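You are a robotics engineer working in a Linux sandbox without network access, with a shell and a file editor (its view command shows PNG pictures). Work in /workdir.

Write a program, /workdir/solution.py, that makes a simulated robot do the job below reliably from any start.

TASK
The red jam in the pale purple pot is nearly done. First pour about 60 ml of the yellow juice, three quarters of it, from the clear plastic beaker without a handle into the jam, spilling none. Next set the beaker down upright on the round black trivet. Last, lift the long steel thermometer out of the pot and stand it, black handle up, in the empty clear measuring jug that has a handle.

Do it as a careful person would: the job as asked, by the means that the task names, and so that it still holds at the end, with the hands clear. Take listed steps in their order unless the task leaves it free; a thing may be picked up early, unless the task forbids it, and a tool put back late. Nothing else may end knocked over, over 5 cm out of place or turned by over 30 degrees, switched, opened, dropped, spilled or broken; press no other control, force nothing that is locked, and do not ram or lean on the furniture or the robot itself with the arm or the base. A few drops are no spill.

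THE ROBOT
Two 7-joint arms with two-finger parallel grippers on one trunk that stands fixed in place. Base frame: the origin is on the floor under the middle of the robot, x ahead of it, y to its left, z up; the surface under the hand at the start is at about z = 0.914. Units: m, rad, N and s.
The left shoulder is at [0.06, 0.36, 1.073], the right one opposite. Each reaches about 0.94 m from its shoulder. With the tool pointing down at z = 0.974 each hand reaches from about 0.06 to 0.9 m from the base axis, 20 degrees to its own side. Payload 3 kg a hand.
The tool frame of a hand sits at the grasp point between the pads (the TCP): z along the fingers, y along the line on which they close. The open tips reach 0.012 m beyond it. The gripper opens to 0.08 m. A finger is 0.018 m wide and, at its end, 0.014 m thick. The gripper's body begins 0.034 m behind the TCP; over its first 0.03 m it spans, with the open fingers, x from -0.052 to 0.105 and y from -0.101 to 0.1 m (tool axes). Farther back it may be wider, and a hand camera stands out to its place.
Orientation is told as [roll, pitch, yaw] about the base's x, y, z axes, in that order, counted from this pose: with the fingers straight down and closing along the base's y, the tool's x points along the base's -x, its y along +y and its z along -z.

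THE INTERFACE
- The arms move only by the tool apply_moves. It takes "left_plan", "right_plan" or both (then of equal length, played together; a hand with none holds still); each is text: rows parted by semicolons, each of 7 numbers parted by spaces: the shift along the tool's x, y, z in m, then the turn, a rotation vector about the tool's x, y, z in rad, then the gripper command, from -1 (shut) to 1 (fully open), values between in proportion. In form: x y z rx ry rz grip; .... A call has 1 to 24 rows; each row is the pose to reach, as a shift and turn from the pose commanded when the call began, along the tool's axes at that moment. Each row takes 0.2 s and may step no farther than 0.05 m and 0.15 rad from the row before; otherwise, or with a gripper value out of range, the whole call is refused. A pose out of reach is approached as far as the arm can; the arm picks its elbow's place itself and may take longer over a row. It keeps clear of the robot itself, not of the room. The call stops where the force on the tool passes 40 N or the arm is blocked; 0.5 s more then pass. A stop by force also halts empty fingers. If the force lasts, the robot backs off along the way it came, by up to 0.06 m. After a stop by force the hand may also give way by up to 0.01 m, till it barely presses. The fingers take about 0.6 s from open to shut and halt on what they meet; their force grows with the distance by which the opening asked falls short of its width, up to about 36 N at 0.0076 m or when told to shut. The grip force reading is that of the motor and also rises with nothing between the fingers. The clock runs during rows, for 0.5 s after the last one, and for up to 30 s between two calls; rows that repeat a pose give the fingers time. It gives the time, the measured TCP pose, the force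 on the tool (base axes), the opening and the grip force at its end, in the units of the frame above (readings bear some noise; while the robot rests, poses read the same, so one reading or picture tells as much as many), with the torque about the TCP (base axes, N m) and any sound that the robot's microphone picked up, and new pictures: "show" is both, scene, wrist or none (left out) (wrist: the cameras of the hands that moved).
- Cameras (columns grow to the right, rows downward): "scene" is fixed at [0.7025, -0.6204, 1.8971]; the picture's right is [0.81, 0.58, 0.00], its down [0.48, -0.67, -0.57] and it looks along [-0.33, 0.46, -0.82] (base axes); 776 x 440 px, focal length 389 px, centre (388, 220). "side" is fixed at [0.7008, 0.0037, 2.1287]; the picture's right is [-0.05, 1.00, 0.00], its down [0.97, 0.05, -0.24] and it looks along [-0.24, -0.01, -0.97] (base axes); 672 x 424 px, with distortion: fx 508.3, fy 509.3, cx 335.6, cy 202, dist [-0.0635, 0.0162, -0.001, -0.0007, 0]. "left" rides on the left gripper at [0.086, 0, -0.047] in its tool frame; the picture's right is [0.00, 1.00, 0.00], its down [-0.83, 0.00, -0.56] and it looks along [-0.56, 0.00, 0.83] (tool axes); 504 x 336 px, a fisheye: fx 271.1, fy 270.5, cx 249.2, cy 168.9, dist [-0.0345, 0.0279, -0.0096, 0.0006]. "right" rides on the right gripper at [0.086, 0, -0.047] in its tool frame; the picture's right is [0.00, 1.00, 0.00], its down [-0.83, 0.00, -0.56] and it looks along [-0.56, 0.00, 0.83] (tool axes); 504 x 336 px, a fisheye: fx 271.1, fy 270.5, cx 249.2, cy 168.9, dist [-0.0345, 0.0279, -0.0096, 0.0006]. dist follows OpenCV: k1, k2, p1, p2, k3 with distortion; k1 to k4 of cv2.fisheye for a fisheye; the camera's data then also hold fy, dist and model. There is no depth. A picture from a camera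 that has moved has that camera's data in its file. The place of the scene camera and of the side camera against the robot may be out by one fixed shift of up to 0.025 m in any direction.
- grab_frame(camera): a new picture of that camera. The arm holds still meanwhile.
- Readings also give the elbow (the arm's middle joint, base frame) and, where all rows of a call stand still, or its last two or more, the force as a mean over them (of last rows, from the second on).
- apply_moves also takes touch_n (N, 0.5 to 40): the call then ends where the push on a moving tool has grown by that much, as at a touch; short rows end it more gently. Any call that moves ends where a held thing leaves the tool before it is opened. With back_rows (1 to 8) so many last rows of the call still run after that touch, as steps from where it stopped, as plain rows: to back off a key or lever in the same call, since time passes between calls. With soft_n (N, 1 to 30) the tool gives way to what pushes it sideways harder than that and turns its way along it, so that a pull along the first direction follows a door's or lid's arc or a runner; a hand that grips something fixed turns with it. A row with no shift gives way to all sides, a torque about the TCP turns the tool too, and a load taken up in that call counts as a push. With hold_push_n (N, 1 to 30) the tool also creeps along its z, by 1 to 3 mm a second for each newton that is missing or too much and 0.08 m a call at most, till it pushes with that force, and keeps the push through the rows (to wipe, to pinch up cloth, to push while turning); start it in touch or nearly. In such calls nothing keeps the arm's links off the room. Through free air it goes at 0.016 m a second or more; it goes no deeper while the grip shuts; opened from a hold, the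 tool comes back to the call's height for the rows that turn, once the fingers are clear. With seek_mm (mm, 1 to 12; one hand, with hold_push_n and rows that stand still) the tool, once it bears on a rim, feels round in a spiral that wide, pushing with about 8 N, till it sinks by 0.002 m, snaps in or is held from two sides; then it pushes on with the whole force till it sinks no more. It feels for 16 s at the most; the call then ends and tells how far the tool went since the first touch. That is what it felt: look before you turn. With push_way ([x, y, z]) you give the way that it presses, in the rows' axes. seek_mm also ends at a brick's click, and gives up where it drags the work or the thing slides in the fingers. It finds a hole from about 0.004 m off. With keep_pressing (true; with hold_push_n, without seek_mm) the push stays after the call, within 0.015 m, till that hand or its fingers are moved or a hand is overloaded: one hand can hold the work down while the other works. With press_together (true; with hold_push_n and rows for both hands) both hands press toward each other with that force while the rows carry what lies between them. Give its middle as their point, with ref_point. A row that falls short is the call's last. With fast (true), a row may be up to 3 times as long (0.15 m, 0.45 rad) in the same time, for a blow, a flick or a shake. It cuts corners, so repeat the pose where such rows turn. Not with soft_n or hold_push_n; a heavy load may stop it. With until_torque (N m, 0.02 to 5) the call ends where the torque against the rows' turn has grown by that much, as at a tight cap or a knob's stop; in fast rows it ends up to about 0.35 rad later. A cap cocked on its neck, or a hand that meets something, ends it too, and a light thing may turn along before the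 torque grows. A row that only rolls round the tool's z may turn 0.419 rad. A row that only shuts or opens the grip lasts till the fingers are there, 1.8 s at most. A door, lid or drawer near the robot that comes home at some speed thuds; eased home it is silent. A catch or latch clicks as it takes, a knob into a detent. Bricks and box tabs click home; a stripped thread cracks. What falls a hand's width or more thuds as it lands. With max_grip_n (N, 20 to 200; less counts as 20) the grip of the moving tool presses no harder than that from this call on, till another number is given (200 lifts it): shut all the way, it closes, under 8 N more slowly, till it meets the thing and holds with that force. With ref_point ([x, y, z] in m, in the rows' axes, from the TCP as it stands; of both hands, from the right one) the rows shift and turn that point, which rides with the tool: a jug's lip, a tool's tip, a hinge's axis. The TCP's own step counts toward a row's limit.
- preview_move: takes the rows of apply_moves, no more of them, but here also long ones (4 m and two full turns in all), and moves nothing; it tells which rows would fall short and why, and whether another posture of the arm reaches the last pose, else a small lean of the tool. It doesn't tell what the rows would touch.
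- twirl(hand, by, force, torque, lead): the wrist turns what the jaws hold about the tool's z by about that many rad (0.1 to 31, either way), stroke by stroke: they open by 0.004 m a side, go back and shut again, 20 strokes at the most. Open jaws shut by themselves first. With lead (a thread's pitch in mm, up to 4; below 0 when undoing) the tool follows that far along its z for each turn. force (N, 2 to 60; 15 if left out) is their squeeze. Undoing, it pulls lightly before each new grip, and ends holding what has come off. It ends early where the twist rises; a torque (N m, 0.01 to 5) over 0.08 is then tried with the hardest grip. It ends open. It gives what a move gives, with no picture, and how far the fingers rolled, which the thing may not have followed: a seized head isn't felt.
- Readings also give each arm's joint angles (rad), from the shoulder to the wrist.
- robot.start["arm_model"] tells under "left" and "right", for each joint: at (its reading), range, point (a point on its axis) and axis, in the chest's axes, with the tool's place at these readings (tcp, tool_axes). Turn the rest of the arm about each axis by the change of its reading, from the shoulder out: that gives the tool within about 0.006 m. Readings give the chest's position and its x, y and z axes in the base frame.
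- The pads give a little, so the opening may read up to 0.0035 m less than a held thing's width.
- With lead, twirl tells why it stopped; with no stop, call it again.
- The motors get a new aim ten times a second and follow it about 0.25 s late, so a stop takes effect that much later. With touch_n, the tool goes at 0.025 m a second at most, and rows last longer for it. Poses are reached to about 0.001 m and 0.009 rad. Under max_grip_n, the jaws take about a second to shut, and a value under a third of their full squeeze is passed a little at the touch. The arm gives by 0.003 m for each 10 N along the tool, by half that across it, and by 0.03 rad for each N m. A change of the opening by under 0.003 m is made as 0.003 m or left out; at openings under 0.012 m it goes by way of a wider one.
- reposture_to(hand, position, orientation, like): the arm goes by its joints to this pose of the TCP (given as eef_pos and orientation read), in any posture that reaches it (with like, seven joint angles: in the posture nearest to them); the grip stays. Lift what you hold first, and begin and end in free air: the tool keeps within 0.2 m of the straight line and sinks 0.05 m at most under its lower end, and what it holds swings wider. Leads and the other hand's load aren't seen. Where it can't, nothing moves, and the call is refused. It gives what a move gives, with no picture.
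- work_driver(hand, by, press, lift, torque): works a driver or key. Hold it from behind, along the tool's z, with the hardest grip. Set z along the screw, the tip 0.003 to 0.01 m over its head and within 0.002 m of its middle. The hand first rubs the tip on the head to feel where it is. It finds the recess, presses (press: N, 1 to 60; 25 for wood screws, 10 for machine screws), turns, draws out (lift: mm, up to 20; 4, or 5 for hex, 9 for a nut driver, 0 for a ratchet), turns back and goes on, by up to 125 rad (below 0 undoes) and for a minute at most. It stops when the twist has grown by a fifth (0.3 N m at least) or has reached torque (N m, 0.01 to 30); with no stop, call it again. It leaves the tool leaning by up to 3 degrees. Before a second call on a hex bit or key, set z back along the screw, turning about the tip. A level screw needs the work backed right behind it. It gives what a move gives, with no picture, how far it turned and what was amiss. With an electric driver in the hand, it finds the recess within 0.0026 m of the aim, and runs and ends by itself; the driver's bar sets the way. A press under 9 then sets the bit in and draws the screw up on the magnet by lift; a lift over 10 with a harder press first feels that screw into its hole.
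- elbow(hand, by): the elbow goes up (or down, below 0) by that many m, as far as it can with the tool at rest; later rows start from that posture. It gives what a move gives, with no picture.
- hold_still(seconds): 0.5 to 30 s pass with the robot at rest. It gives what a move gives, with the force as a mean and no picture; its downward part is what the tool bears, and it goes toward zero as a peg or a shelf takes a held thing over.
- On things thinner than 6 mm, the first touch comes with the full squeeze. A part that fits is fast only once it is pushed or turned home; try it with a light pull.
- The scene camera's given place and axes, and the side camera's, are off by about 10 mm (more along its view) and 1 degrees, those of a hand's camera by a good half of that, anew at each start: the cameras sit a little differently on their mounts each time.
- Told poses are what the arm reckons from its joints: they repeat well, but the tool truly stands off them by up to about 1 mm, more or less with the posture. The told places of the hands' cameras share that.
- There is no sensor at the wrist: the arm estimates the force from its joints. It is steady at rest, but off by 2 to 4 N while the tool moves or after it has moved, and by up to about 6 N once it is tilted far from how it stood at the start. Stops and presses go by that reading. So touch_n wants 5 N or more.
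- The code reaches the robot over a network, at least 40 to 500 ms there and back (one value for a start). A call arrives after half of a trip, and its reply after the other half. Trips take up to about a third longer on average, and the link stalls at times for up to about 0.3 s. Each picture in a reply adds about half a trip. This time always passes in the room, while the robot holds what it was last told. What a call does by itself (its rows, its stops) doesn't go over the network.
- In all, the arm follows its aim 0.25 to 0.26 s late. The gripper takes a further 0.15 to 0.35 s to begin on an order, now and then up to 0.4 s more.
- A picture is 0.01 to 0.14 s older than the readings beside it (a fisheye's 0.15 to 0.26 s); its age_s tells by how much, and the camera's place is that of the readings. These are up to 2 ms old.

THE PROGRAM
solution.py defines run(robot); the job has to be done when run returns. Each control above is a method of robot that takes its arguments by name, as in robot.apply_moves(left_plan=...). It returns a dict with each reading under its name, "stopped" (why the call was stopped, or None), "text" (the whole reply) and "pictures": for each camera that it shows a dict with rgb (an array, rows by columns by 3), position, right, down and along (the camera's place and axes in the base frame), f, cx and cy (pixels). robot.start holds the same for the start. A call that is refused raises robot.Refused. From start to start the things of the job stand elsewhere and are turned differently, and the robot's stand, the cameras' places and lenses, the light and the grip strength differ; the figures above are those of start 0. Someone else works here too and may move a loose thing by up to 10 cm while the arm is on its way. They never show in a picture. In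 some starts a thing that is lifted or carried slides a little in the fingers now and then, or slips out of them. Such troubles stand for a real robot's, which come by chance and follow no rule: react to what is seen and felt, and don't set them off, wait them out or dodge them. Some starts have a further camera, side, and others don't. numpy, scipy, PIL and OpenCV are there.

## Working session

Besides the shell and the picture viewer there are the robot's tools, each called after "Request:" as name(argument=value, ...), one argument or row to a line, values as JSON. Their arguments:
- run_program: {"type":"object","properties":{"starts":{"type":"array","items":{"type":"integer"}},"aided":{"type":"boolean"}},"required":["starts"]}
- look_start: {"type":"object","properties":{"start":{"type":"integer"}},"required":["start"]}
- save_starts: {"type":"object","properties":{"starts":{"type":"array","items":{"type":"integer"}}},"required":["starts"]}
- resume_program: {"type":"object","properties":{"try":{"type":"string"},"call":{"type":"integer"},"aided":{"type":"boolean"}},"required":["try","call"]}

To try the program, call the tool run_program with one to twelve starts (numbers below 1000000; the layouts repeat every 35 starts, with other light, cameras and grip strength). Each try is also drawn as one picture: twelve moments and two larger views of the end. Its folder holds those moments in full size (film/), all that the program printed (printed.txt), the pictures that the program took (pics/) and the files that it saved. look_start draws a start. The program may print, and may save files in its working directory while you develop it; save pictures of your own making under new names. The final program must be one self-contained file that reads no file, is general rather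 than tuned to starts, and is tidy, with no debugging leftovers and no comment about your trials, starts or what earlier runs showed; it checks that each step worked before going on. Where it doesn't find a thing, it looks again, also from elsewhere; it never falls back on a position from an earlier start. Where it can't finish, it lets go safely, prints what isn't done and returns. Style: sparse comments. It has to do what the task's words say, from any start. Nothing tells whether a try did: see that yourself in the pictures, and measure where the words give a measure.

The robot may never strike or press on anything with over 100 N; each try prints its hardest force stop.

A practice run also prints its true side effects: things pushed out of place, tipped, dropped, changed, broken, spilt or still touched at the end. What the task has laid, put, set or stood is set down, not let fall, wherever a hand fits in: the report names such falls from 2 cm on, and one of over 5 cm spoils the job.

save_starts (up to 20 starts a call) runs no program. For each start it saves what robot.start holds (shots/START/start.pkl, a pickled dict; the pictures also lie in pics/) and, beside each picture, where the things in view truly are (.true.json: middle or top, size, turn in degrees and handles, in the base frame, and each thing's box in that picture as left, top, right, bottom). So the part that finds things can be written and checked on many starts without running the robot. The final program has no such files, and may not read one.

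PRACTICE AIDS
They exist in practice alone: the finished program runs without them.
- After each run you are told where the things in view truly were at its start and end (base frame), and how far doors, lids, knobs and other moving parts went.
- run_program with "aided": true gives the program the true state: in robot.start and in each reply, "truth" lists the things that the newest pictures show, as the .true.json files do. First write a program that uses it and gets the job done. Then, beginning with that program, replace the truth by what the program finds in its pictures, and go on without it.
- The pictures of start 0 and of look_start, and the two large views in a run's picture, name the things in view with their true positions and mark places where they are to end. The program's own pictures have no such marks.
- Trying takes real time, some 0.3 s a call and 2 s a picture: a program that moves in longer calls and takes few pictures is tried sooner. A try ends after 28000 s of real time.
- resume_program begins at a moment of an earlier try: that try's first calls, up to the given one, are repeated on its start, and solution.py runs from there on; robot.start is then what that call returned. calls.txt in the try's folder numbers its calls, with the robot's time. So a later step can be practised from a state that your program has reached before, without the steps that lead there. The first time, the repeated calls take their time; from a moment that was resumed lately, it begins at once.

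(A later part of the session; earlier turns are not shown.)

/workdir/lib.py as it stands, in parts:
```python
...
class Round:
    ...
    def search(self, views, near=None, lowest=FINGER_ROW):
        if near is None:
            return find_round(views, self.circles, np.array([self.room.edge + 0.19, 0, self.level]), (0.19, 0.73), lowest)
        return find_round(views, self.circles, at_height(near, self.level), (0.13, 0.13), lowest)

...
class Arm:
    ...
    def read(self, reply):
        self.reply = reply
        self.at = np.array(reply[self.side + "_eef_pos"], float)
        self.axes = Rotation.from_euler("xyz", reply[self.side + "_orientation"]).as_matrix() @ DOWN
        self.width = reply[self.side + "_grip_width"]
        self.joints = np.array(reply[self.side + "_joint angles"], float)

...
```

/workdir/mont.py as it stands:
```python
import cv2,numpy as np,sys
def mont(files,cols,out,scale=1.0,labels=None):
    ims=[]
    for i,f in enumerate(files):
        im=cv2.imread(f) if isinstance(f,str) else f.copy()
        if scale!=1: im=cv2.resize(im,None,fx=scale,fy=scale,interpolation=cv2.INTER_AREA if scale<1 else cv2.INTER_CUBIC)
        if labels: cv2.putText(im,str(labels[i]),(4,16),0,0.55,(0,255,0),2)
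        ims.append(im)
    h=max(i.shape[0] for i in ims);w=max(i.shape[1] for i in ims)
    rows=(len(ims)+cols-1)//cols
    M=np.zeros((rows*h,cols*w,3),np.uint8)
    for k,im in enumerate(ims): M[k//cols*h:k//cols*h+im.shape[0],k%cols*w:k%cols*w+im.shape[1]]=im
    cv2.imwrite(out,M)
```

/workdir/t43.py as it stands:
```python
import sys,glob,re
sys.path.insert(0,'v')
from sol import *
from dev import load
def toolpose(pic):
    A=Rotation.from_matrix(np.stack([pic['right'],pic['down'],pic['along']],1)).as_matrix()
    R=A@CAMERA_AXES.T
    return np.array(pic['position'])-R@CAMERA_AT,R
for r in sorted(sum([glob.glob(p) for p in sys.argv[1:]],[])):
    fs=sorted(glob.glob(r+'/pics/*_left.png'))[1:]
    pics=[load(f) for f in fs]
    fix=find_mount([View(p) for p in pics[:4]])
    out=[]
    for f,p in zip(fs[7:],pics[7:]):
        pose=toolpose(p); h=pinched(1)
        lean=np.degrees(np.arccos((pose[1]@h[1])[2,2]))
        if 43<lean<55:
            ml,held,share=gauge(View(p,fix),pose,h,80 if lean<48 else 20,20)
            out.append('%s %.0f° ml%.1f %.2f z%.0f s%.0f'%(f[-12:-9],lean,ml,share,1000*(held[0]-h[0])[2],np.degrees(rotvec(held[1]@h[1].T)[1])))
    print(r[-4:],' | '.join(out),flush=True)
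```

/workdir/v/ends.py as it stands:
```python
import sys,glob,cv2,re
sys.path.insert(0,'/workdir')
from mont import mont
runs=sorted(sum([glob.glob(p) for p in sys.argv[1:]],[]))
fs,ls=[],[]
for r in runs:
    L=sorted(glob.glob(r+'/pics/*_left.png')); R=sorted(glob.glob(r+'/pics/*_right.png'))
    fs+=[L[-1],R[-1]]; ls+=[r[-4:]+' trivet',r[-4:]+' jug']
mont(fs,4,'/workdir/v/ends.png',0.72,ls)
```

Request:
run_program(
  starts=[2016,2017,2018,2019,2020,2021,2022,2023,2024,2025],
)

```text
start 2016: the program ran to its end; ended at 195 s after 129 calls; force stops 0; side effects: none; picture: runs/043_start2016/film.png
truly, at the start (base frame, m): measuring beaker middle [0.594, 0.254, 0.965], turned 47.0 degrees; jam pot middle [0.421, -0.055, 0.975], turned -75.0 degrees; trivet top [0.406, 0.283, 0.932], turned 101.0 degrees; jam thermometer middle [0.559, -0.063, 1.08], turned -94.0 degrees; measuring jug top [0.481, -0.521, 0.918], turned 110.0 degrees; thermometer clip middle [0.56, -0.067, 1.024], turned to -7.7 degrees (shut -19.0, open 25.0); strawberry middle [0.61, -0.32, 0.929], turned -90.0 degrees; strawberry middle [0.65, -0.37, 0.93], turned -23.0 degrees; strawberry middle [0.6, -0.415, 0.929], turned 111.0 degrees; strawberry middle [0.69, -0.336, 0.927], turned 46.0 degrees; measuring jug middle [0.476, -0.507, 0.986], turned 110.0 degrees; strawberry middle [0.7, -0.405, 0.93], turned 178.0 degrees; dotted spatula middle [0.364, 0.035, 1.015], turned 33.0 degrees; slotted spoon middle [0.992, -0.33, 1.267], turned 173.0 degrees; bruised strawberry middle [0.659, -0.457, 0.927], turned -113.0 degrees; skimmer middle [0.992, -0.23, 1.257], turned -175.0 degrees
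truly, at the end (base frame, m): measuring beaker middle [0.402, 0.285, 0.983], turned -40.0 degrees; jam pot middle [0.421, -0.055, 0.975], turned -75.0 degrees; trivet top [0.406, 0.283, 0.932], turned 101.0 degrees; jam thermometer middle [0.484, -0.48, 1.082], turned -179.0 degrees; measuring jug top [0.481, -0.521, 0.918], turned 110.0 degrees; measuring jug middle [0.476, -0.507, 0.986], turned 110.0 degrees; strawberry middle [0.61, -0.32, 0.929], turned -90.0 degrees
truly, parts that move: thermometer clip turns from -19 (shut) to 25 (open) degrees: -7.7 at the start, -19 to -7.7 on the way, -19 at the end; dial turns from 0 (shut) to 355 (open) degrees: 0 at the start, 0 to 0 on the way, 0 at the end; kitchen scale tare button slides from 0 (shut) to 2 (open) mm: -0 at the start, -0 to -0 on the way, -0 at the end
Done; about 62 of 81 ml of juice were poured.

start 2017: the program ran to its end; ended at 201 s after 130 calls; force stops 0; side effects: none; picture: runs/043_start2017/film.png
truly, at the start (base frame, m): measuring beaker middle [0.419, 0.215, 0.965], turned 91.0 degrees; jam pot middle [0.499, -0.053, 0.975], turned -173.0 degrees; trivet top [0.392, 0.46, 0.932], turned 65.0 degrees; jam thermometer middle [0.472, -0.189, 1.08], turned 168.0 degrees; measuring jug top [0.386, -0.368, 0.918], turned 111.0 degrees; thermometer clip middle [0.468, -0.189, 1.024], turned to -7.7 degrees (shut -19.0, open 25.0); strawberry middle [0.61, -0.32, 0.929], turned -90.0 degrees; skimmer middle [0.992, -0.23, 1.257], turned -175.0 degrees; strawberry middle [0.69, -0.336, 0.927], turned 46.0 degrees; dotted spatula middle [0.597, -0.009, 1.015], turned -65.0 degrees; strawberry middle [0.65, -0.37, 0.93], turned -23.0 degrees; slotted spoon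 middle [0.992, -0.33, 1.267], turned 173.0 degrees; strawberry middle [0.7, -0.405, 0.93], turned 178.0 degrees; strawberry middle [0.6, -0.415, 0.929], turned 111.0 degrees; measuring jug middle [0.381, -0.354, 0.986], turned 111.0 degrees; turner middle [0.99, -0.43, 1.266], turned 180.0 degrees
truly, at the end (base frame, m): measuring beaker middle [0.392, 0.46, 0.983], turned 8.0 degrees; jam pot middle [0.499, -0.053, 0.975], turned -173.0 degrees; trivet top [0.392, 0.46, 0.932], turned 64.0 degrees; jam thermometer middle [0.388, -0.326, 1.082], turned -177.0 degrees; measuring jug top [0.386, -0.368, 0.918], turned 110.0 degrees; thermometer clip middle [0.384, -0.339, 1.028], turned to -19.0 degrees (shut -19.0, open 25.0); trivet middle [0.392, 0.46, 0.923], turned 64.0 degrees; dotted spatula middle [0.597, -0.009, 1.015], turned -64.0 degrees; measuring jug middle [0.38, -0.354, 0.986], turned 110.0 degrees
truly, parts that move: thermometer clip turns from -19 (shut) to 25 (open) degrees: -7.7 at the start, -19 to -7.7 on the way, -19 at the end; drawer cabinet top drawer slides from 0 (shut) to 400 (open) mm: 0 at the start, 0 to 0 on the way, 0 at the end; dial turns from 0 (shut) to 355 (open) degrees: 0 at the start, 0 to 0 on the way, 0 at the end; front right burner knob turns from 0 (shut) to 165 (open) degrees: 0 at the start, 0 to 0 on the way, 0 at the end; back right burner knob turns from 0 (shut) to 165 (open) degrees: 0 at the start, 0 to 0 on the way, 0 at the end; wide cabinet drawer slides from 0 (shut) to 400 (open) mm: 0 at the start, 0 to 0 on the way, 0 at the end
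Done; about 60 of 77 ml of juice were poured.

start 2018: the program ran to its end; ended at 205 s after 135 calls; force stops 0; side effects: none; picture: runs/043_start2018/film.png
truly, at the start (base frame, m): measuring beaker middle [0.283, 0.243, 0.965], turned -3.0 degrees; jam pot middle [0.409, -0.016, 0.975], turned 163.0 degrees; trivet top [0.362, 0.424, 0.932], turned -95.0 degrees; jam thermometer middle [0.328, -0.129, 1.08], turned 143.0 degrees; measuring jug top [0.392, -0.55, 0.918], turned 93.0 degrees; jar lid middle [0.695, 0.23, 0.994], turned -80.0 degrees; strawberry middle [0.56, -0.27, 0.929], turned -90.0 degrees; strawberry middle [0.6, -0.32, 0.93], turned -23.0 degrees; strawberry middle [0.64, -0.286, 0.927], turned 46.0 degrees; dotted spatula middle [0.516, -0.016, 1.015], turned -90.0 degrees; strawberry middle [0.55, -0.365, 0.929], turned 111.0 degrees; strawberry middle [0.65, -0.355, 0.93], turned 178.0 degrees; thermometer clip middle [0.324, -0.127, 1.024], turned to -7.7 degrees (shut -19.0, open 25.0); bruised strawberry middle [0.609, -0.407, 0.927], turned -113.0 degrees; slotted spoon middle [0.942, -0.28, 1.267], turned 173.0 degrees; capped canning jar middle [0.695, 0.23, 0.956], turned -80.0 degrees
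truly, at the end (base frame, m): measuring beaker middle [0.36, 0.419, 0.983], turned -25.0 degrees; jam pot middle [0.409, -0.016, 0.975], turned 163.0 degrees; trivet top [0.362, 0.424, 0.932], turned -95.0 degrees; jam thermometer middle [0.391, -0.509, 1.065], turned -173.0 degrees; measuring jug top [0.392, -0.55, 0.918], turned 93.0 degrees; thermometer clip middle [0.391, -0.542, 1.02], turned to -19.0 degrees (shut -19.0, open 25.0); measuring jug middle [0.391, -0.535, 0.986], turned 93.0 degrees; trivet middle [0.362, 0.424, 0.923], turned -95.0 degrees
truly, parts that move: thermometer clip turns from -19 (shut) to 25 (open) degrees: -7.7 at the start, -19 to -7.7 on the way, -19 at the end; dial turns from 0 (shut) to 355 (open) degrees: 0 at the start, 0 to 0 on the way, 0 at the end; kitchen scale tare button slides from 0 (shut) to 2 (open) mm: -0 at the start, -0 to -0 on the way, -0 at the end
Done; about 60 of 77 ml of juice were poured.

start 2019: the program ran to its end; ended at 231 s after 138 calls; force stops 0; side effects: none; picture: runs/043_start2019/film.png
truly, at the start (base frame, m): measuring beaker middle [0.66, 0.141, 0.965], turned 22.0 degrees; jam pot middle [0.558, -0.111, 0.975], turned 5.0 degrees; trivet top [0.44, 0.318, 0.932], turned -120.0 degrees; jam thermometer middle [0.591, 0.024, 1.08], turned -14.0 degrees; measuring jug top [0.424, -0.398, 0.918], turned -107.0 degrees; dotted spatula middle [0.459, -0.151, 1.015], turned 113.0 degrees; thermometer clip middle [0.595, 0.024, 1.024], turned to -7.7 degrees (shut -19.0, open 25.0); measuring jug middle [0.42, -0.412, 0.986], turned -107.0 degrees; trivet middle [0.44, 0.318, 0.923], turned -120.0 degrees
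truly, at the end (base frame, m): measuring beaker middle [0.441, 0.318, 0.983], turned -171.0 degrees; jam pot middle [0.558, -0.111, 0.975], turned 5.0 degrees; trivet top [0.44, 0.318, 0.932], turned -120.0 degrees; jam thermometer middle [0.43, -0.354, 1.082], turned -178.0 degrees; measuring jug top [0.424, -0.398, 0.918], turned -107.0 degrees; dotted spatula middle [0.459, -0.151, 1.015], turned 113.0 degrees; thermometer clip middle [0.426, -0.367, 1.028], turned to -19.0 degrees (shut -19.0, open 25.0); measuring jug middle [0.42, -0.412, 0.986], turned -107.0 degrees; trivet middle [0.44, 0.318, 0.923], turned -120.0 degrees
truly, parts that move: thermometer clip turns from -19 (shut) to 25 (open) degrees: -7.7 at the start, -19 to -7.7 on the way, -19 at the end; dial turns from 0 (shut) to 355 (open) degrees: 0 at the start, 0 to 0 on the way, 0 at the end; wide cabinet drawer slides from 0 (shut) to 400 (open) mm: 0 at the start, 0 to 0 on the way, 0 at the end
Done; about 56 of 77 ml of juice were poured.

start 2020: the program ran to its end; ended at 208 s after 129 calls; force stops 0; side effects: none; picture: runs/043_start2020/film.png
truly, at the start (base frame, m): measuring beaker middle [0.35, 0.24, 0.965], turned -90.0 degrees; jam pot middle [0.451, -0.023, 0.975], turned 94.0 degrees; trivet top [0.335, 0.567, 0.932], turned -95.0 degrees; jam thermometer middle [0.317, 0.011, 1.08], turned 75.0 degrees; measuring jug top [0.403, -0.444, 0.918], turned -106.0 degrees; dotted spatula middle [0.49, -0.123, 1.015], turned -158.0 degrees; thermometer clip middle [0.317, 0.015, 1.024], turned to -7.7 degrees (shut -19.0, open 25.0); strawberry middle [0.56, -0.27, 0.929], turned -90.0 degrees; jar lid middle [0.695, 0.23, 0.994], turned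 -80.0 degrees; skimmer middle [0.942, -0.18, 1.257], turned -175.0 degrees; strawberry middle [0.64, -0.286, 0.927], turned 46.0 degrees; strawberry middle [0.6, -0.32, 0.93], turned -23.0 degrees
truly, at the end (base frame, m): measuring beaker middle [0.335, 0.567, 0.983], turned -155.0 degrees; jam pot middle [0.451, -0.023, 0.975], turned 94.0 degrees; trivet top [0.335, 0.567, 0.932], turned -95.0 degrees; jam thermometer middle [0.404, -0.397, 1.08], turned -170.0 degrees; dotted spatula middle [0.49, -0.123, 1.015], turned -157.0 degrees; trivet middle [0.335, 0.567, 0.923], turned -95.0 degrees; measuring jug middle [0.399, -0.458, 0.986], turned -106.0 degrees
truly, parts that move: thermometer clip turns from -19 (shut) to 25 (open) degrees: -7.7 at the start, -19 to -7.7 on the way, -19 at the end; dial turns from 0 (shut) to 355 (open) degrees: 0 at the start, 0 to 0 on the way, 0 at the end; drawer cabinet top drawer slides from 0 (shut) to 400 (open) mm: 0 at the start, 0 to 0 on the way, 0 at the end; front right burner knob turns from 0 (shut) to 165 (open) degrees: 0 at the start, 0 to 0 on the way, 0 at the end; back right burner knob turns from 0 (shut) to 165 (open) degrees: 0 at the start, 0 to 0 on the way, 0 at the end
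Done; about 60 of 79 ml of juice were poured.

start 2021: the program ran to its end; ended at 220 s after 136 calls; force stops 0; side effects: none; picture: runs/043_start2021/film.png
truly, at the start (base frame, m): measuring beaker middle [0.611, 0.251, 0.965], turned -175.0 degrees; jam pot middle [0.502, -0.121, 0.975], turned 8.0 degrees; trivet top [0.439, 0.254, 0.932], turned -179.0 degrees; jam thermometer middle [0.527, 0.015, 1.08], turned -11.0 degrees; measuring jug top [0.416, -0.605, 0.918], turned 129.0 degrees; thermometer clip middle [0.531, 0.016, 1.024], turned to -7.7 degrees (shut -19.0, open 25.0); jar lid middle [0.745, 0.18, 0.994], turned -80.0 degrees; strawberry middle [0.61, -0.32, 0.929], turned -90.0 degrees; dotted spatula middle [0.405, -0.167, 1.015], turned 116.0 degrees; strawberry middle [0.65, -0.37, 0.93], turned -23.0 degrees; strawberry middle [0.6, -0.415, 0.929], turned 111.0 degrees; strawberry middle [0.69, -0.336, 0.927], turned 46.0 degrees; strawberry middle [0.7, -0.405, 0.93], turned 178.0 degrees; dial middle [0.755, 0.065, 0.962], turned to 0.0 degrees (shut 0.0, open 355.0); bruised strawberry middle [0.66, -0.457, 0.927], turned -113.0 degrees; capped canning jar middle [0.745, 0.18, 0.956], turned -80.0 degrees
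truly, at the end (base frame, m): measuring beaker middle [0.439, 0.253, 0.983], turned 26.0 degrees; jam pot middle [0.502, -0.121, 0.975], turned 8.0 degrees; trivet top [0.439, 0.254, 0.932], turned -179.0 degrees; jam thermometer middle [0.416, -0.565, 1.081], turned -178.0 degrees; measuring jug top [0.416, -0.605, 0.918], turned 129.0 degrees; thermometer clip middle [0.412, -0.578, 1.028], turned to -19.0 degrees (shut -19.0, open 25.0); dotted spatula middle [0.405, -0.167, 1.015], turned 117.0 degrees; measuring jug middle [0.407, -0.594, 0.986], turned 129.0 degrees
truly, parts that move: thermometer clip turns from -19 (shut) to 25 (open) degrees: -7.7 at the start, -19 to -7.7 on the way, -19 at the end; dial turns from 0 (shut) to 355 (open) degrees: 0 at the start, 0 to 0 on the way, 0 at the end; kitchen scale tare button slides from 0 (shut) to 2 (open) mm: -0 at the start, -0 to -0 on the way, -0 at the end
Done; about 60 of 76 ml of juice were poured.

start 2022: the program ran to its end; ended at 214 s after 139 calls; force stops 0; side effects: none; picture: runs/043_start2022/film.png
truly, at the start (base frame, m): measuring beaker middle [0.581, 0.265, 0.965], turned 108.0 degrees; jam pot middle [0.396, -0.02, 0.975], turned -172.0 degrees; trivet top [0.367, 0.58, 0.932], turned -147.0 degrees; jam thermometer middle [0.371, -0.156, 1.08], turned 169.0 degrees; measuring jug top [0.374, -0.539, 0.918], turned -2.0 degrees; thermometer clip middle [0.367, -0.157, 1.024], turned to -7.7 degrees (shut -19.0, open 25.0); jar lid middle [0.695, 0.23, 0.994], turned -80.0 degrees; dotted spatula middle [0.493, 0.026, 1.015], turned -64.0 degrees; open canning jar middle [0.695, 0.33, 0.956], turned -60.0 degrees
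truly, at the end (base frame, m): measuring beaker middle [0.366, 0.58, 0.983], turned -44.0 degrees; jam pot middle [0.396, -0.02, 0.975], turned -172.0 degrees; trivet top [0.367, 0.58, 0.932], turned -147.0 degrees; jam thermometer middle [0.379, -0.497, 1.081], turned 179.0 degrees; measuring jug top [0.374, -0.539, 0.918], turned -2.0 degrees; thermometer clip middle [0.375, -0.51, 1.028], turned to -19.0 degrees (shut -19.0, open 25.0); trivet middle [0.367, 0.58, 0.923], turned -147.0 degrees; measuring jug middle [0.389, -0.539, 0.986], turned -2.0 degrees
truly, parts that move: thermometer clip turns from -19 (shut) to 25 (open) degrees: -7.7 at the start, -19 to -7.7 on the way, -19 at the end; dial turns from 0 (shut) to 355 (open) degrees: 0 at the start, 0 to 0 on the way, 0 at the end; front right burner knob turns from 0 (shut) to 165 (open) degrees: 0 at the start, 0 to 0 on the way, 0 at the end; back right burner knob turns from 0 (shut) to 165 (open) degrees: 0 at the start, 0 to 0 on the way, 0 at the end; kitchen scale tare button slides from 0 (shut) to 2 (open) mm: -0 at the start, -0 to -0 on the way, -0 at the end
Done; about 58 of 76 ml of juice were poured.

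start 2023: the program ran to its end; ended at 244 s after 140 calls; force stops 0; side effects: none; picture: runs/043_start2023/film.png
truly, at the start (base frame, m): measuring beaker middle [0.385, 0.27, 0.965], turned 134.0 degrees; jam pot middle [0.431, -0.096, 0.975], turned 12.0 degrees; trivet top [0.358, 0.491, 0.932], turned -121.0 degrees; jam thermometer middle [0.446, 0.042, 1.08], turned -7.0 degrees; measuring jug top [0.359, -0.473, 0.918], turned -12.0 degrees; dotted spatula middle [0.338, -0.148, 1.015], turned 120.0 degrees; thermometer clip middle [0.45, 0.042, 1.024], turned to -7.7 degrees (shut -19.0, open 25.0); strawberry middle [0.56, -0.32, 0.929], turned -90.0 degrees; jar lid middle [0.695, 0.18, 0.994], turned -80.0 degrees; spoon rest middle [0.625, 0.4, 0.928], turned -6.0 degrees; open canning jar middle [0.695, 0.28, 0.956], turned -60.0 degrees; strawberry middle [0.64, -0.336, 0.927], turned 46.0 degrees; strawberry middle [0.6, -0.37, 0.93], turned -23.0 degrees; dial middle [0.705, 0.065, 0.962], turned to 0.0 degrees (shut 0.0, open 355.0); strawberry middle [0.55, -0.415, 0.929], turned 111.0 degrees
truly, at the end (base frame, m): measuring beaker middle [0.359, 0.493, 0.983], turned 65.0 degrees; jam pot middle [0.431, -0.096, 0.975], turned 12.0 degrees; trivet top [0.358, 0.491, 0.932], turned -121.0 degrees; jam thermometer middle [0.358, -0.433, 1.082], turned -179.0 degrees; measuring jug top [0.359, -0.473, 0.918], turned -12.0 degrees; dotted spatula middle [0.338, -0.148, 1.015], turned 121.0 degrees; trivet middle [0.358, 0.491, 0.923], turned -121.0 degrees; measuring jug middle [0.373, -0.476, 0.986], turned -12.0 degrees
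truly, parts that move: thermometer clip turns from -19 (shut) to 25 (open) degrees: -7.7 at the start, -7.7 to -7.7 on the way, -7.7 at the end; dial turns from 0 (shut) to 355 (open) degrees: 0 at the start, 0 to 0 on the way, 0 at the end; front right burner knob turns from 0 (shut) to 165 (open) degrees: 0 at the start, 0 to 0 on the way, 0 at the end; back right burner knob turns from 0 (shut) to 165 (open) degrees: 0 at the start, 0 to 0 on the way, 0 at the end; wide cabinet drawer slides from 0 (shut) to 400 (open) mm: 0 at the start, 0 to 0 on the way, 0 at the end
Done; about 65 of 79 ml of juice were poured.

start 2024: the program ran to its end; ended at 213 s after 133 calls; force stops 0; side effects: none; picture: runs/043_start2024/film.png
truly, at the start (base frame, m): measuring beaker middle [0.554, 0.273, 0.965], turned -14.0 degrees; jam pot middle [0.508, -0.039, 0.975], turned -21.0 degrees; trivet top [0.44, 0.465, 0.932], turned -61.0 degrees; jam thermometer middle [0.596, 0.068, 1.08], turned -40.0 degrees; measuring jug top [0.479, -0.519, 0.918], turned -122.0 degrees; dotted spatula middle [0.401, -0.032, 1.015], turned 87.0 degrees; thermometer clip middle [0.599, 0.067, 1.024], turned to -7.7 degrees (shut -19.0, open 25.0)
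truly, at the end (base frame, m): measuring beaker middle [0.439, 0.466, 0.983], turned -60.0 degrees; jam pot middle [0.508, -0.039, 0.975], turned -21.0 degrees; trivet top [0.44, 0.465, 0.932], turned -62.0 degrees; jam thermometer middle [0.476, -0.473, 1.08], turned -167.0 degrees; measuring jug top [0.479, -0.519, 0.918], turned -122.0 degrees; thermometer clip middle [0.476, -0.49, 1.028], turned to -19.0 degrees (shut -19.0, open 25.0); trivet middle [0.44, 0.465, 0.923], turned -62.0 degrees; dotted spatula middle [0.401, -0.032, 1.015], turned 88.0 degrees; measuring jug middle [0.471, -0.531, 0.986], turned -122.0 degrees
truly, parts that move: thermometer clip turns from -19 (shut) to 25 (open) degrees: -7.7 at the start, -19 to -7.7 on the way, -19 at the end; dial turns from 0 (shut) to 355 (open) degrees: 0 at the start, 0 to 0 on the way, 0 at the end; front right burner knob turns from 0 (shut) to 165 (open) degrees: 0 at the start, 0 to 0 on the way, 0 at the end; kitchen scale tare button slides from 0 (shut) to 2 (open) mm: -0 at the start, -0 to -0 on the way, -0 at the end
Done; about 64 of 82 ml of juice were poured.

start 2025: the program ran to its end; ended at 226 s after 132 calls; force stops 0; side effects: none; picture: runs/043_start2025/film.png
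truly, at the start (base frame, m): measuring beaker middle [0.508, 0.195, 0.965], turned -153.0 degrees; jam pot middle [0.447, -0.088, 0.975], turned 94.0 degrees; trivet top [0.451, 0.524, 0.932], turned 40.0 degrees; jam thermometer middle [0.313, -0.054, 1.08], turned 75.0 degrees; measuring jug top [0.42, -0.53, 0.918], turned -179.0 degrees; dotted spatula middle [0.486, -0.188, 1.015], turned -158.0 degrees; thermometer clip middle [0.313, -0.049, 1.024], turned to -7.7 degrees (shut -19.0, open 25.0); strawberry middle [0.66, -0.32, 0.929], turned -90.0 degrees; strawberry middle [0.7, -0.37, 0.93], turned -23.0 degrees; strawberry middle [0.65, -0.415, 0.929], turned 111.0 degrees; strawberry middle [0.74, -0.336, 0.927], turned 46.0 degrees; measuring jug middle [0.405, -0.53, 0.986], turned -179.0 degrees; jar lid middle [0.795, 0.18, 0.994], turned -80.0 degrees; strawberry middle [0.75, -0.405, 0.93], turned 178.0 degrees
truly, at the end (base frame, m): measuring beaker middle [0.453, 0.523, 0.983], turned 10.0 degrees; jam pot middle [0.447, -0.088, 0.975], turned 94.0 degrees; trivet top [0.451, 0.524, 0.932], turned 40.0 degrees; jam thermometer middle [0.429, -0.491, 1.082], turned 179.0 degrees; dotted spatula middle [0.486, -0.188, 1.015], turned -158.0 degrees; trivet middle [0.451, 0.524, 0.923], turned 40.0 degrees; measuring jug middle [0.406, -0.53, 0.986], turned -179.0 degrees
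truly, parts that move: thermometer clip turns from -19 (shut) to 25 (open) degrees: -7.7 at the start, -7.8 to -7.7 on the way, -7.8 at the end; dial turns from 0 (shut) to 355 (open) degrees: 0 at the start, 0 to 0 on the way, 0 at the end; drawer cabinet top drawer slides from 0 (shut) to 400 (open) mm: 0 at the start, 0 to 0 on the way, 0 at the end; front right burner knob turns from 0 (shut) to 165 (open) degrees: 0 at the start, 0 to 0 on the way, 0 at the end; back right burner knob turns from 0 (shut) to 165 (open) degrees: 0 at the start, 0 to 0 on the way, 0 at the end
Done; about 59 of 80 ml of juice were poured.
```

```bash
cd /workdir; python3 v/ends.py 'runs/043_*'; python3 t43.py 'runs/043_*' 2>/dev/null; for n in 2023 2024 2021; do echo $n; awk '$2>75 && $2<135' runs/043_start$n/calls.txt | tr '\n' ';'; echo; done; cat parts/hook_rest.py
```

```text
2016 067 45° ml81.1 0.74 z-0 s-1 | 071 45° ml80.9 0.74 z-0 s-1 | 083 52° ml18.8 0.83 z-1 s-0
2017 072 45° ml79.0 0.76 z-0 s-0 | 077 45° ml79.3 0.85 z-0 s-0 | 086 52° ml18.0 0.91 z0 s-0
2018 071 45° ml79.4 0.73 z-0 s-0 | 075 45° ml78.4 0.73 z-1 s-0 | 086 52° ml17.6 0.61 z-1 s1
2019 078 45° ml79.3 0.85 z-0 s-1 | 082 45° ml79.4 0.79 z-0 s-1 | 091 52° ml22.3 0.74 z-1 s0
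2020 069 45° ml81.3 0.70 z0 s-1 | 074 45° ml80.5 0.80 z-1 s-1 | 083 52° ml19.0 0.67 z-0 s-0
2021 068 45° ml78.0 0.80 z-2 s-0 | 073 45° ml77.9 0.85 z-2 s-0 | 075 45° ml78.0 0.79 z-2 s-1 | 078 45° ml78.2 0.79 z-2 s-1 | 088 52° ml16.4 0.77 z-1 s-0
2022 080 45° ml79.4 0.85 z-0 s-0 | 085 45° ml78.4 0.76 z-1 s0 | 096 52° ml18.9 0.73 z-0 s-0
2023 073 45° ml78.2 0.47 z-0 s-1 | 078 45° ml76.6 0.55 z-0 s-1 | 089 52° ml15.0 0.73 z-3 s-0 | 091 52° ml14.9 0.80 z-3 s-0 | 094 52° ml14.8 0.74 z-3 s0
2024 072 45° ml81.2 0.62 z0 s-1 | 076 45° ml81.5 0.71 z1 s-1 | 086 52° ml18.1 0.79 z-0 s-0
2025 072 45° ml82.6 0.67 z-1 s-1 | 077 45° ml81.5 0.68 z-1 s-1 | 088 52° ml21.4 0.76 z-1 s-1
2023
55 76.5 s preview_move;56 81.1 s apply_moves;57 85.8 s apply_moves;58 89.5 s apply_moves;59 90.7 s hold_still;60 90.8 s grab_frame;61 92.0 s hold_still;62 92.2 s grab_frame;63 94.0 s hold_still;64 94.2 s grab_frame;65 98.0 s apply_moves;66 104.8 s hold_still;67 105.9 s apply_moves;68 109.0 s hold_still;69 112.1 s apply_moves;70 113.8 s hold_still;71 114.0 s grab_frame;72 117.1 s hold_still;73 117.2 s grab_frame;74 120.1 s hold_still;75 120.3 s grab_frame;76 125.7 s apply_moves;77 126.8 s preview_move;78 132.1 s apply_moves;
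2024
56 77.2 s apply_moves;57 80.8 s apply_moves;58 81.9 s hold_still;59 82.0 s grab_frame;60 83.2 s hold_still;61 83.3 s grab_frame;62 85.0 s hold_still;63 85.1 s grab_frame;64 88.7 s apply_moves;65 92.1 s apply_moves;66 95.5 s apply_moves;67 98.7 s hold_still;68 101.7 s apply_moves;69 103.3 s hold_still;70 103.4 s grab_frame;71 108.7 s apply_moves;72 109.5 s preview_move;73 113.1 s apply_moves;74 116.7 s apply_moves;75 117.8 s hold_still;76 117.9 s grab_frame;77 119.6 s hold_still;78 119.7 s grab_frame;79 122.8 s apply_moves;80 126.5 s apply_moves;81 128.0 s apply_moves;82 129.7 s apply_moves;83 131.5 s apply_moves;84 132.0 s preview_move;85 133.8 s apply_moves;86 134.9 s hold_still;
2021
54 76.3 s apply_moves;55 79.9 s apply_moves;56 80.9 s hold_still;57 81.0 s grab_frame;58 82.1 s hold_still;59 82.1 s grab_frame;60 83.8 s hold_still;61 83.8 s grab_frame;62 86.6 s hold_still;63 86.7 s grab_frame;64 89.4 s hold_still;65 89.4 s grab_frame;66 93.0 s apply_moves;67 99.6 s hold_still;68 100.3 s apply_moves;69 103.4 s hold_still;70 106.3 s apply_moves;71 107.9 s hold_still;72 108.0 s grab_frame;73 113.1 s apply_moves;74 114.0 s preview_move;75 118.0 s apply_moves;76 121.9 s apply_moves;77 123.0 s hold_still;78 123.0 s grab_frame;79 124.7 s hold_still;80 124.7 s grab_frame;81 127.8 s apply_moves;82 131.4 s apply_moves;83 132.8 s apply_moves;84 134.5 s apply_moves;


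def HOOK(G, J, T):
    pour = Job.pour
    def dump(self):
        spot = self.beaker.place
        pour(self)
        arm = self.left
        plans = [(at_height(spot, z) + d, w) for w in np.arange(0, 360, 20) * DEG for z in (1.15, 1.2) for d in (np.zeros(3), np.array([0, 0.08, 0]))]
        lip, way = plans[arm.travel([[arm.carrying(*tipped(*plan, t * DEG)) for t in (45, 72, 98)] for plan in plans], step=0.03, keep=90)]
        arm.follow([arm.carrying(*tipped(lip, way, t * DEG)) for t in np.linspace(45, 98, 7)], 0.03, 0.05)
        arm.rest(5)
        raise Trouble("dumped; gauge said %.1f" % self.juice)
    Job.pour = dump
```

View /workdir/v/ends.png

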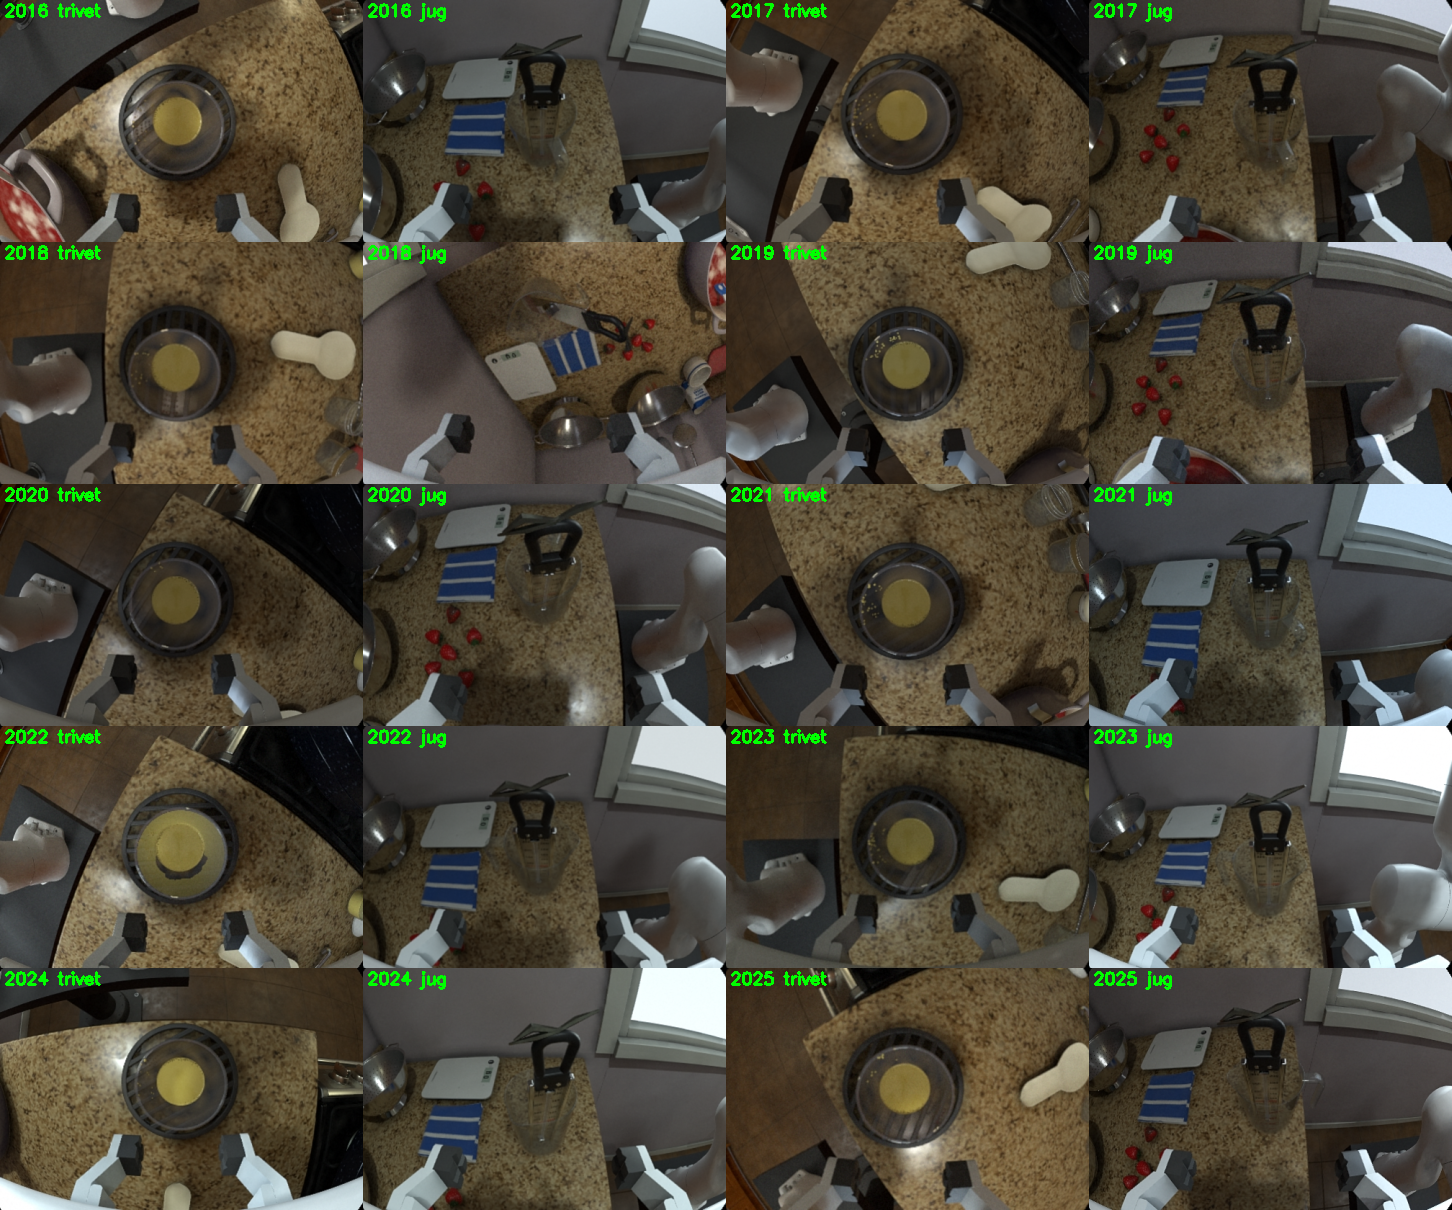

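```bash
cd /workdir && python3 - <<'EOF'
import glob,re,json,numpy as np
from mont import mont
for r in sorted(glob.glob('runs/03[78]_*')+glob.glob('runs/043_*')):
    C=[l.split() for l in open(r+'/calls.txt')]
    C=[(float(c[1]),c[3]) for c in C]
    k=[i for i in range(2,len(C)-1) if C[i][1]=='hold_still' and C[i-1][1]=='apply_moves' and C[i+1][1]=='apply_moves' and 2.9<C[i][0]-C[i-1][0]<3.8][0]
    j=max(i for i in range(k) if C[i][1]=='grab_frame')
    m=re.search(r'about (\d+) of (\d+)',open(r+'/printed.txt').read())
    print(r[-4:],'start',m[2],'left',int(m[2])-int(m[1]),[(C[i][1][0],round(C[i][0]-C[i-1][0],1)) for i in range(j+1,k+2)])
L=sorted(glob.glob('runs/043_start2022/pics/*_left.png'))[-9:]
mont(L,3,'v/m.png',1.0,[l[-12:-9] for l in L])
EOF
grep -h -o "REFUSED[^;]*;" runs/0*/printed.txt | sort | uniq -c; grep -l REFUSED runs/0*/printed.txt | while read f; do echo $f $(grep -o "ml [0-9.]* " $f | tr '\n' ' '); done
```

```text
2000 start 82 left 21 [('a', 3.6), ('a', 3.4), ('a', 3.5), ('h', 3.1), ('a', 3.0)]
2001 start 81 left 20 [('a', 3.8), ('a', 3.7), ('a', 3.7), ('h', 3.4), ('a', 3.4)]
2002 start 81 left 22 [('a', 3.9), ('a', 3.5), ('a', 3.6), ('h', 3.2), ('a', 3.2)]
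2003 start 80 left 19 [('a', 3.7), ('a', 5.4), ('h', 3.1), ('a', 3.0)]
2004 start 79 left 19 [('a', 3.6), ('a', 5.5), ('h', 3.1), ('a', 3.1)]
2005 start 80 left 21 [('a', 3.7), ('a', 5.6), ('h', 3.2), ('a', 3.1)]
2006 start 80 left 20 [('a', 3.9), ('a', 5.5), ('h', 3.2), ('a', 3.1)]
2007 start 81 left 18 [('a', 3.4), ('a', 3.5), ('a', 3.4), ('h', 3.1), ('a', 3.2)]
2008 start 81 left 18 [('a', 3.6), ('a', 3.6), ('a', 3.6), ('h', 3.3), ('a', 3.2)]
2009 start 82 left 20 [('a', 3.4), ('a', 3.3), ('a', 3.4), ('h', 3.1), ('a', 2.9)]
2010 start 78 left 19 [('a', 4.1), ('a', 5.7), ('h', 3.3), ('a', 3.3)]
2011 start 78 left 19 [('a', 3.8), ('a', 5.5), ('h', 3.2), ('a', 3.1)]
2012 start 80 left 20 [('a', 3.5), ('a', 5.4), ('h', 3.2), ('a', 3.0)]
2013 start 78 left 18 [('a', 4.0), ('a', 5.7), ('h', 3.3), ('a', 3.4)]
2014 start 81 left 20 [('a', 3.4), ('a', 3.4), ('a', 3.4), ('h', 3.1), ('a', 3.0)]
2015 start 77 left 18 [('a', 3.5), ('a', 5.4), ('h', 3.0), ('a', 3.0)]
2016 start 81 left 19 [('a', 3.6), ('a', 3.3), ('h', 4.3), ('a', 1.2), ('h', 3.0), ('a', 3.0)]
2017 start 77 left 17 [('a', 3.6), ('a', 5.5), ('h', 3.1), ('a', 3.0)]
2018 start 77 left 17 [('a', 3.4), ('h', 6.5), ('a', 1.2), ('h', 3.1), ('a', 2.9)]
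2019 start 77 left 21 [('a', 3.8), ('a', 5.4), ('h', 3.1), ('a', 3.0)]
2020 start 79 left 19 [('a', 3.6), ('a', 5.5), ('h', 3.1), ('a', 3.0)]
2021 start 76 left 16 [('a', 3.6), ('h', 6.6), ('a', 0.7), ('h', 3.1), ('a', 2.9)]
2022 start 76 left 18 [('a', 3.7), ('h', 6.6), ('a', 1.4), ('h', 3.1), ('a', 3.0)]
2023 start 79 left 14 [('a', 3.8), ('h', 6.8), ('a', 1.1), ('h', 3.1), ('a', 3.1)]
2024 start 82 left 18 [('a', 3.6), ('a', 3.4), ('a', 3.4), ('h', 3.2), ('a', 3.0)]
2025 start 80 left 21 [('a', 3.7), ('h', 6.7), ('a', 1.3), ('h', 3.1), ('a', 3.1)]
      2 REFUSED pour/tip the controller broke the call off;
runs/023_start162/printed.txt ml 78.9 ml 15.2 ml 15.3 ml 15.4 ml 15.4
runs/023_start165/printed.txt ml 79.6 ml 15.2 ml 14.9 ml 15.3 ml 15.2 ml 15.2 ml 15.1
```

View /workdir/v/m.png

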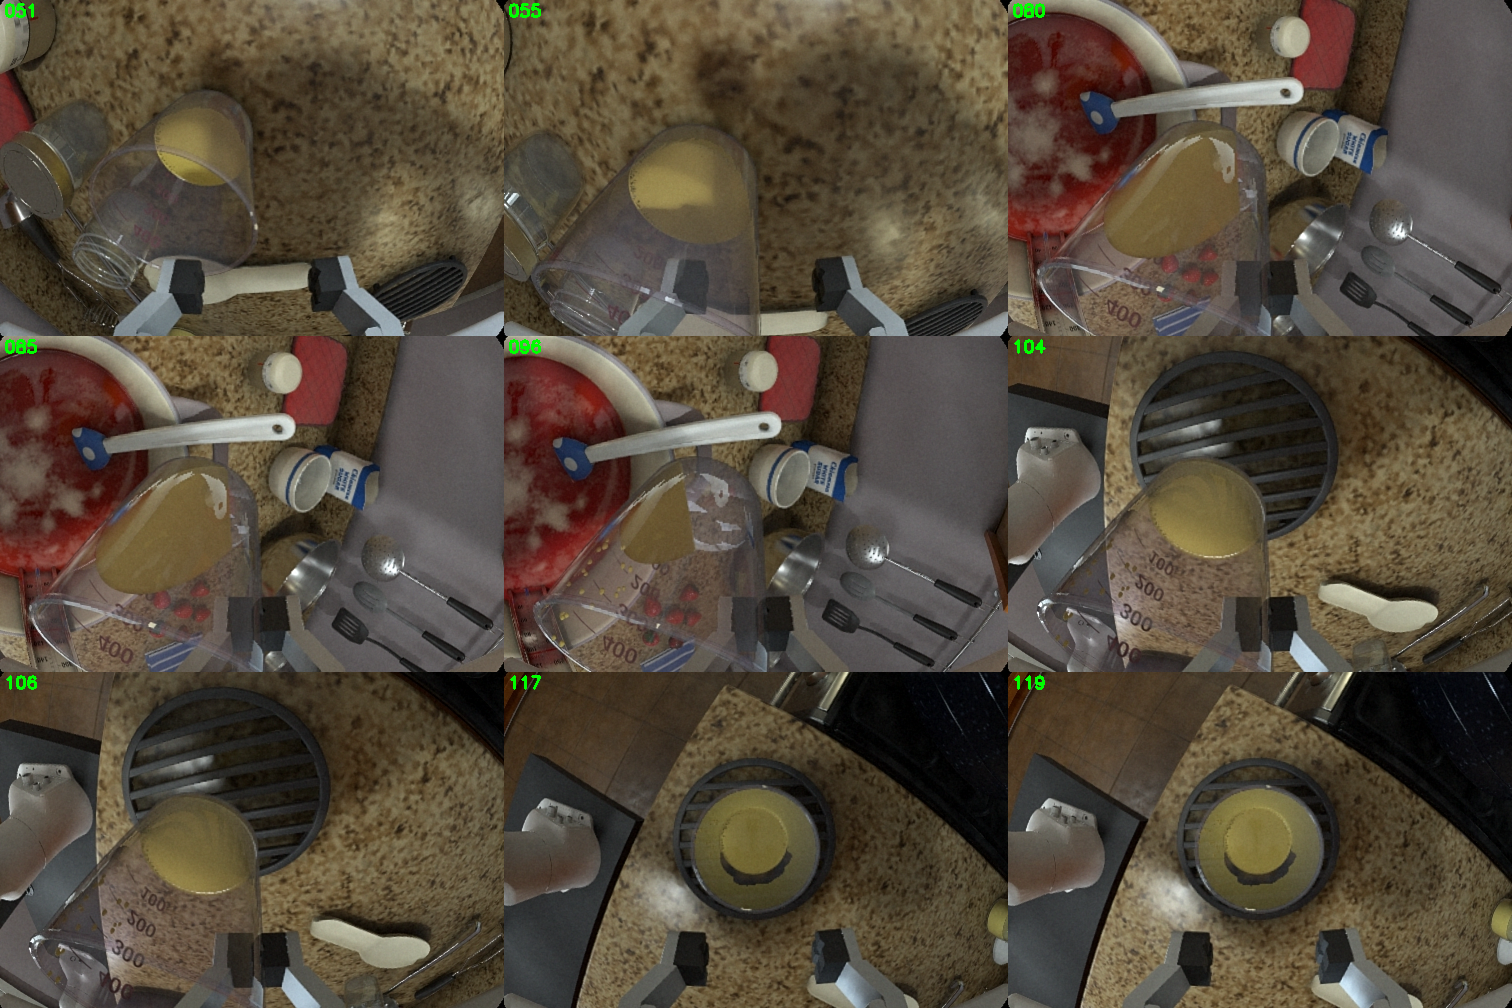

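```bash
cd /workdir && cmp solution.py v/final_2.py && echo same && wc -l solution.py && python3 -c "import ast;ast.parse(open('solution.py').read());print('ok')" && grep -n "open(\|pickle\|truth\|imwrite\|\.save(" solution.py; grep -n "#" solution.py | head -80
```

```text
same
1344 solution.py
ok
381:    # Closing the image fills in the figures printed on the wall.
827:                # A call that breaks off may have moved the hand: go on from where it is.
1035:                    # The pinched wall hangs plumb, so that a slide along it doesn't kick the juice sideways.
1167:        # After a slip the clip may hold it higher than before.
1247:            # The open fingers go a little lower before they draw back, to pass under the tie on the loop.
```

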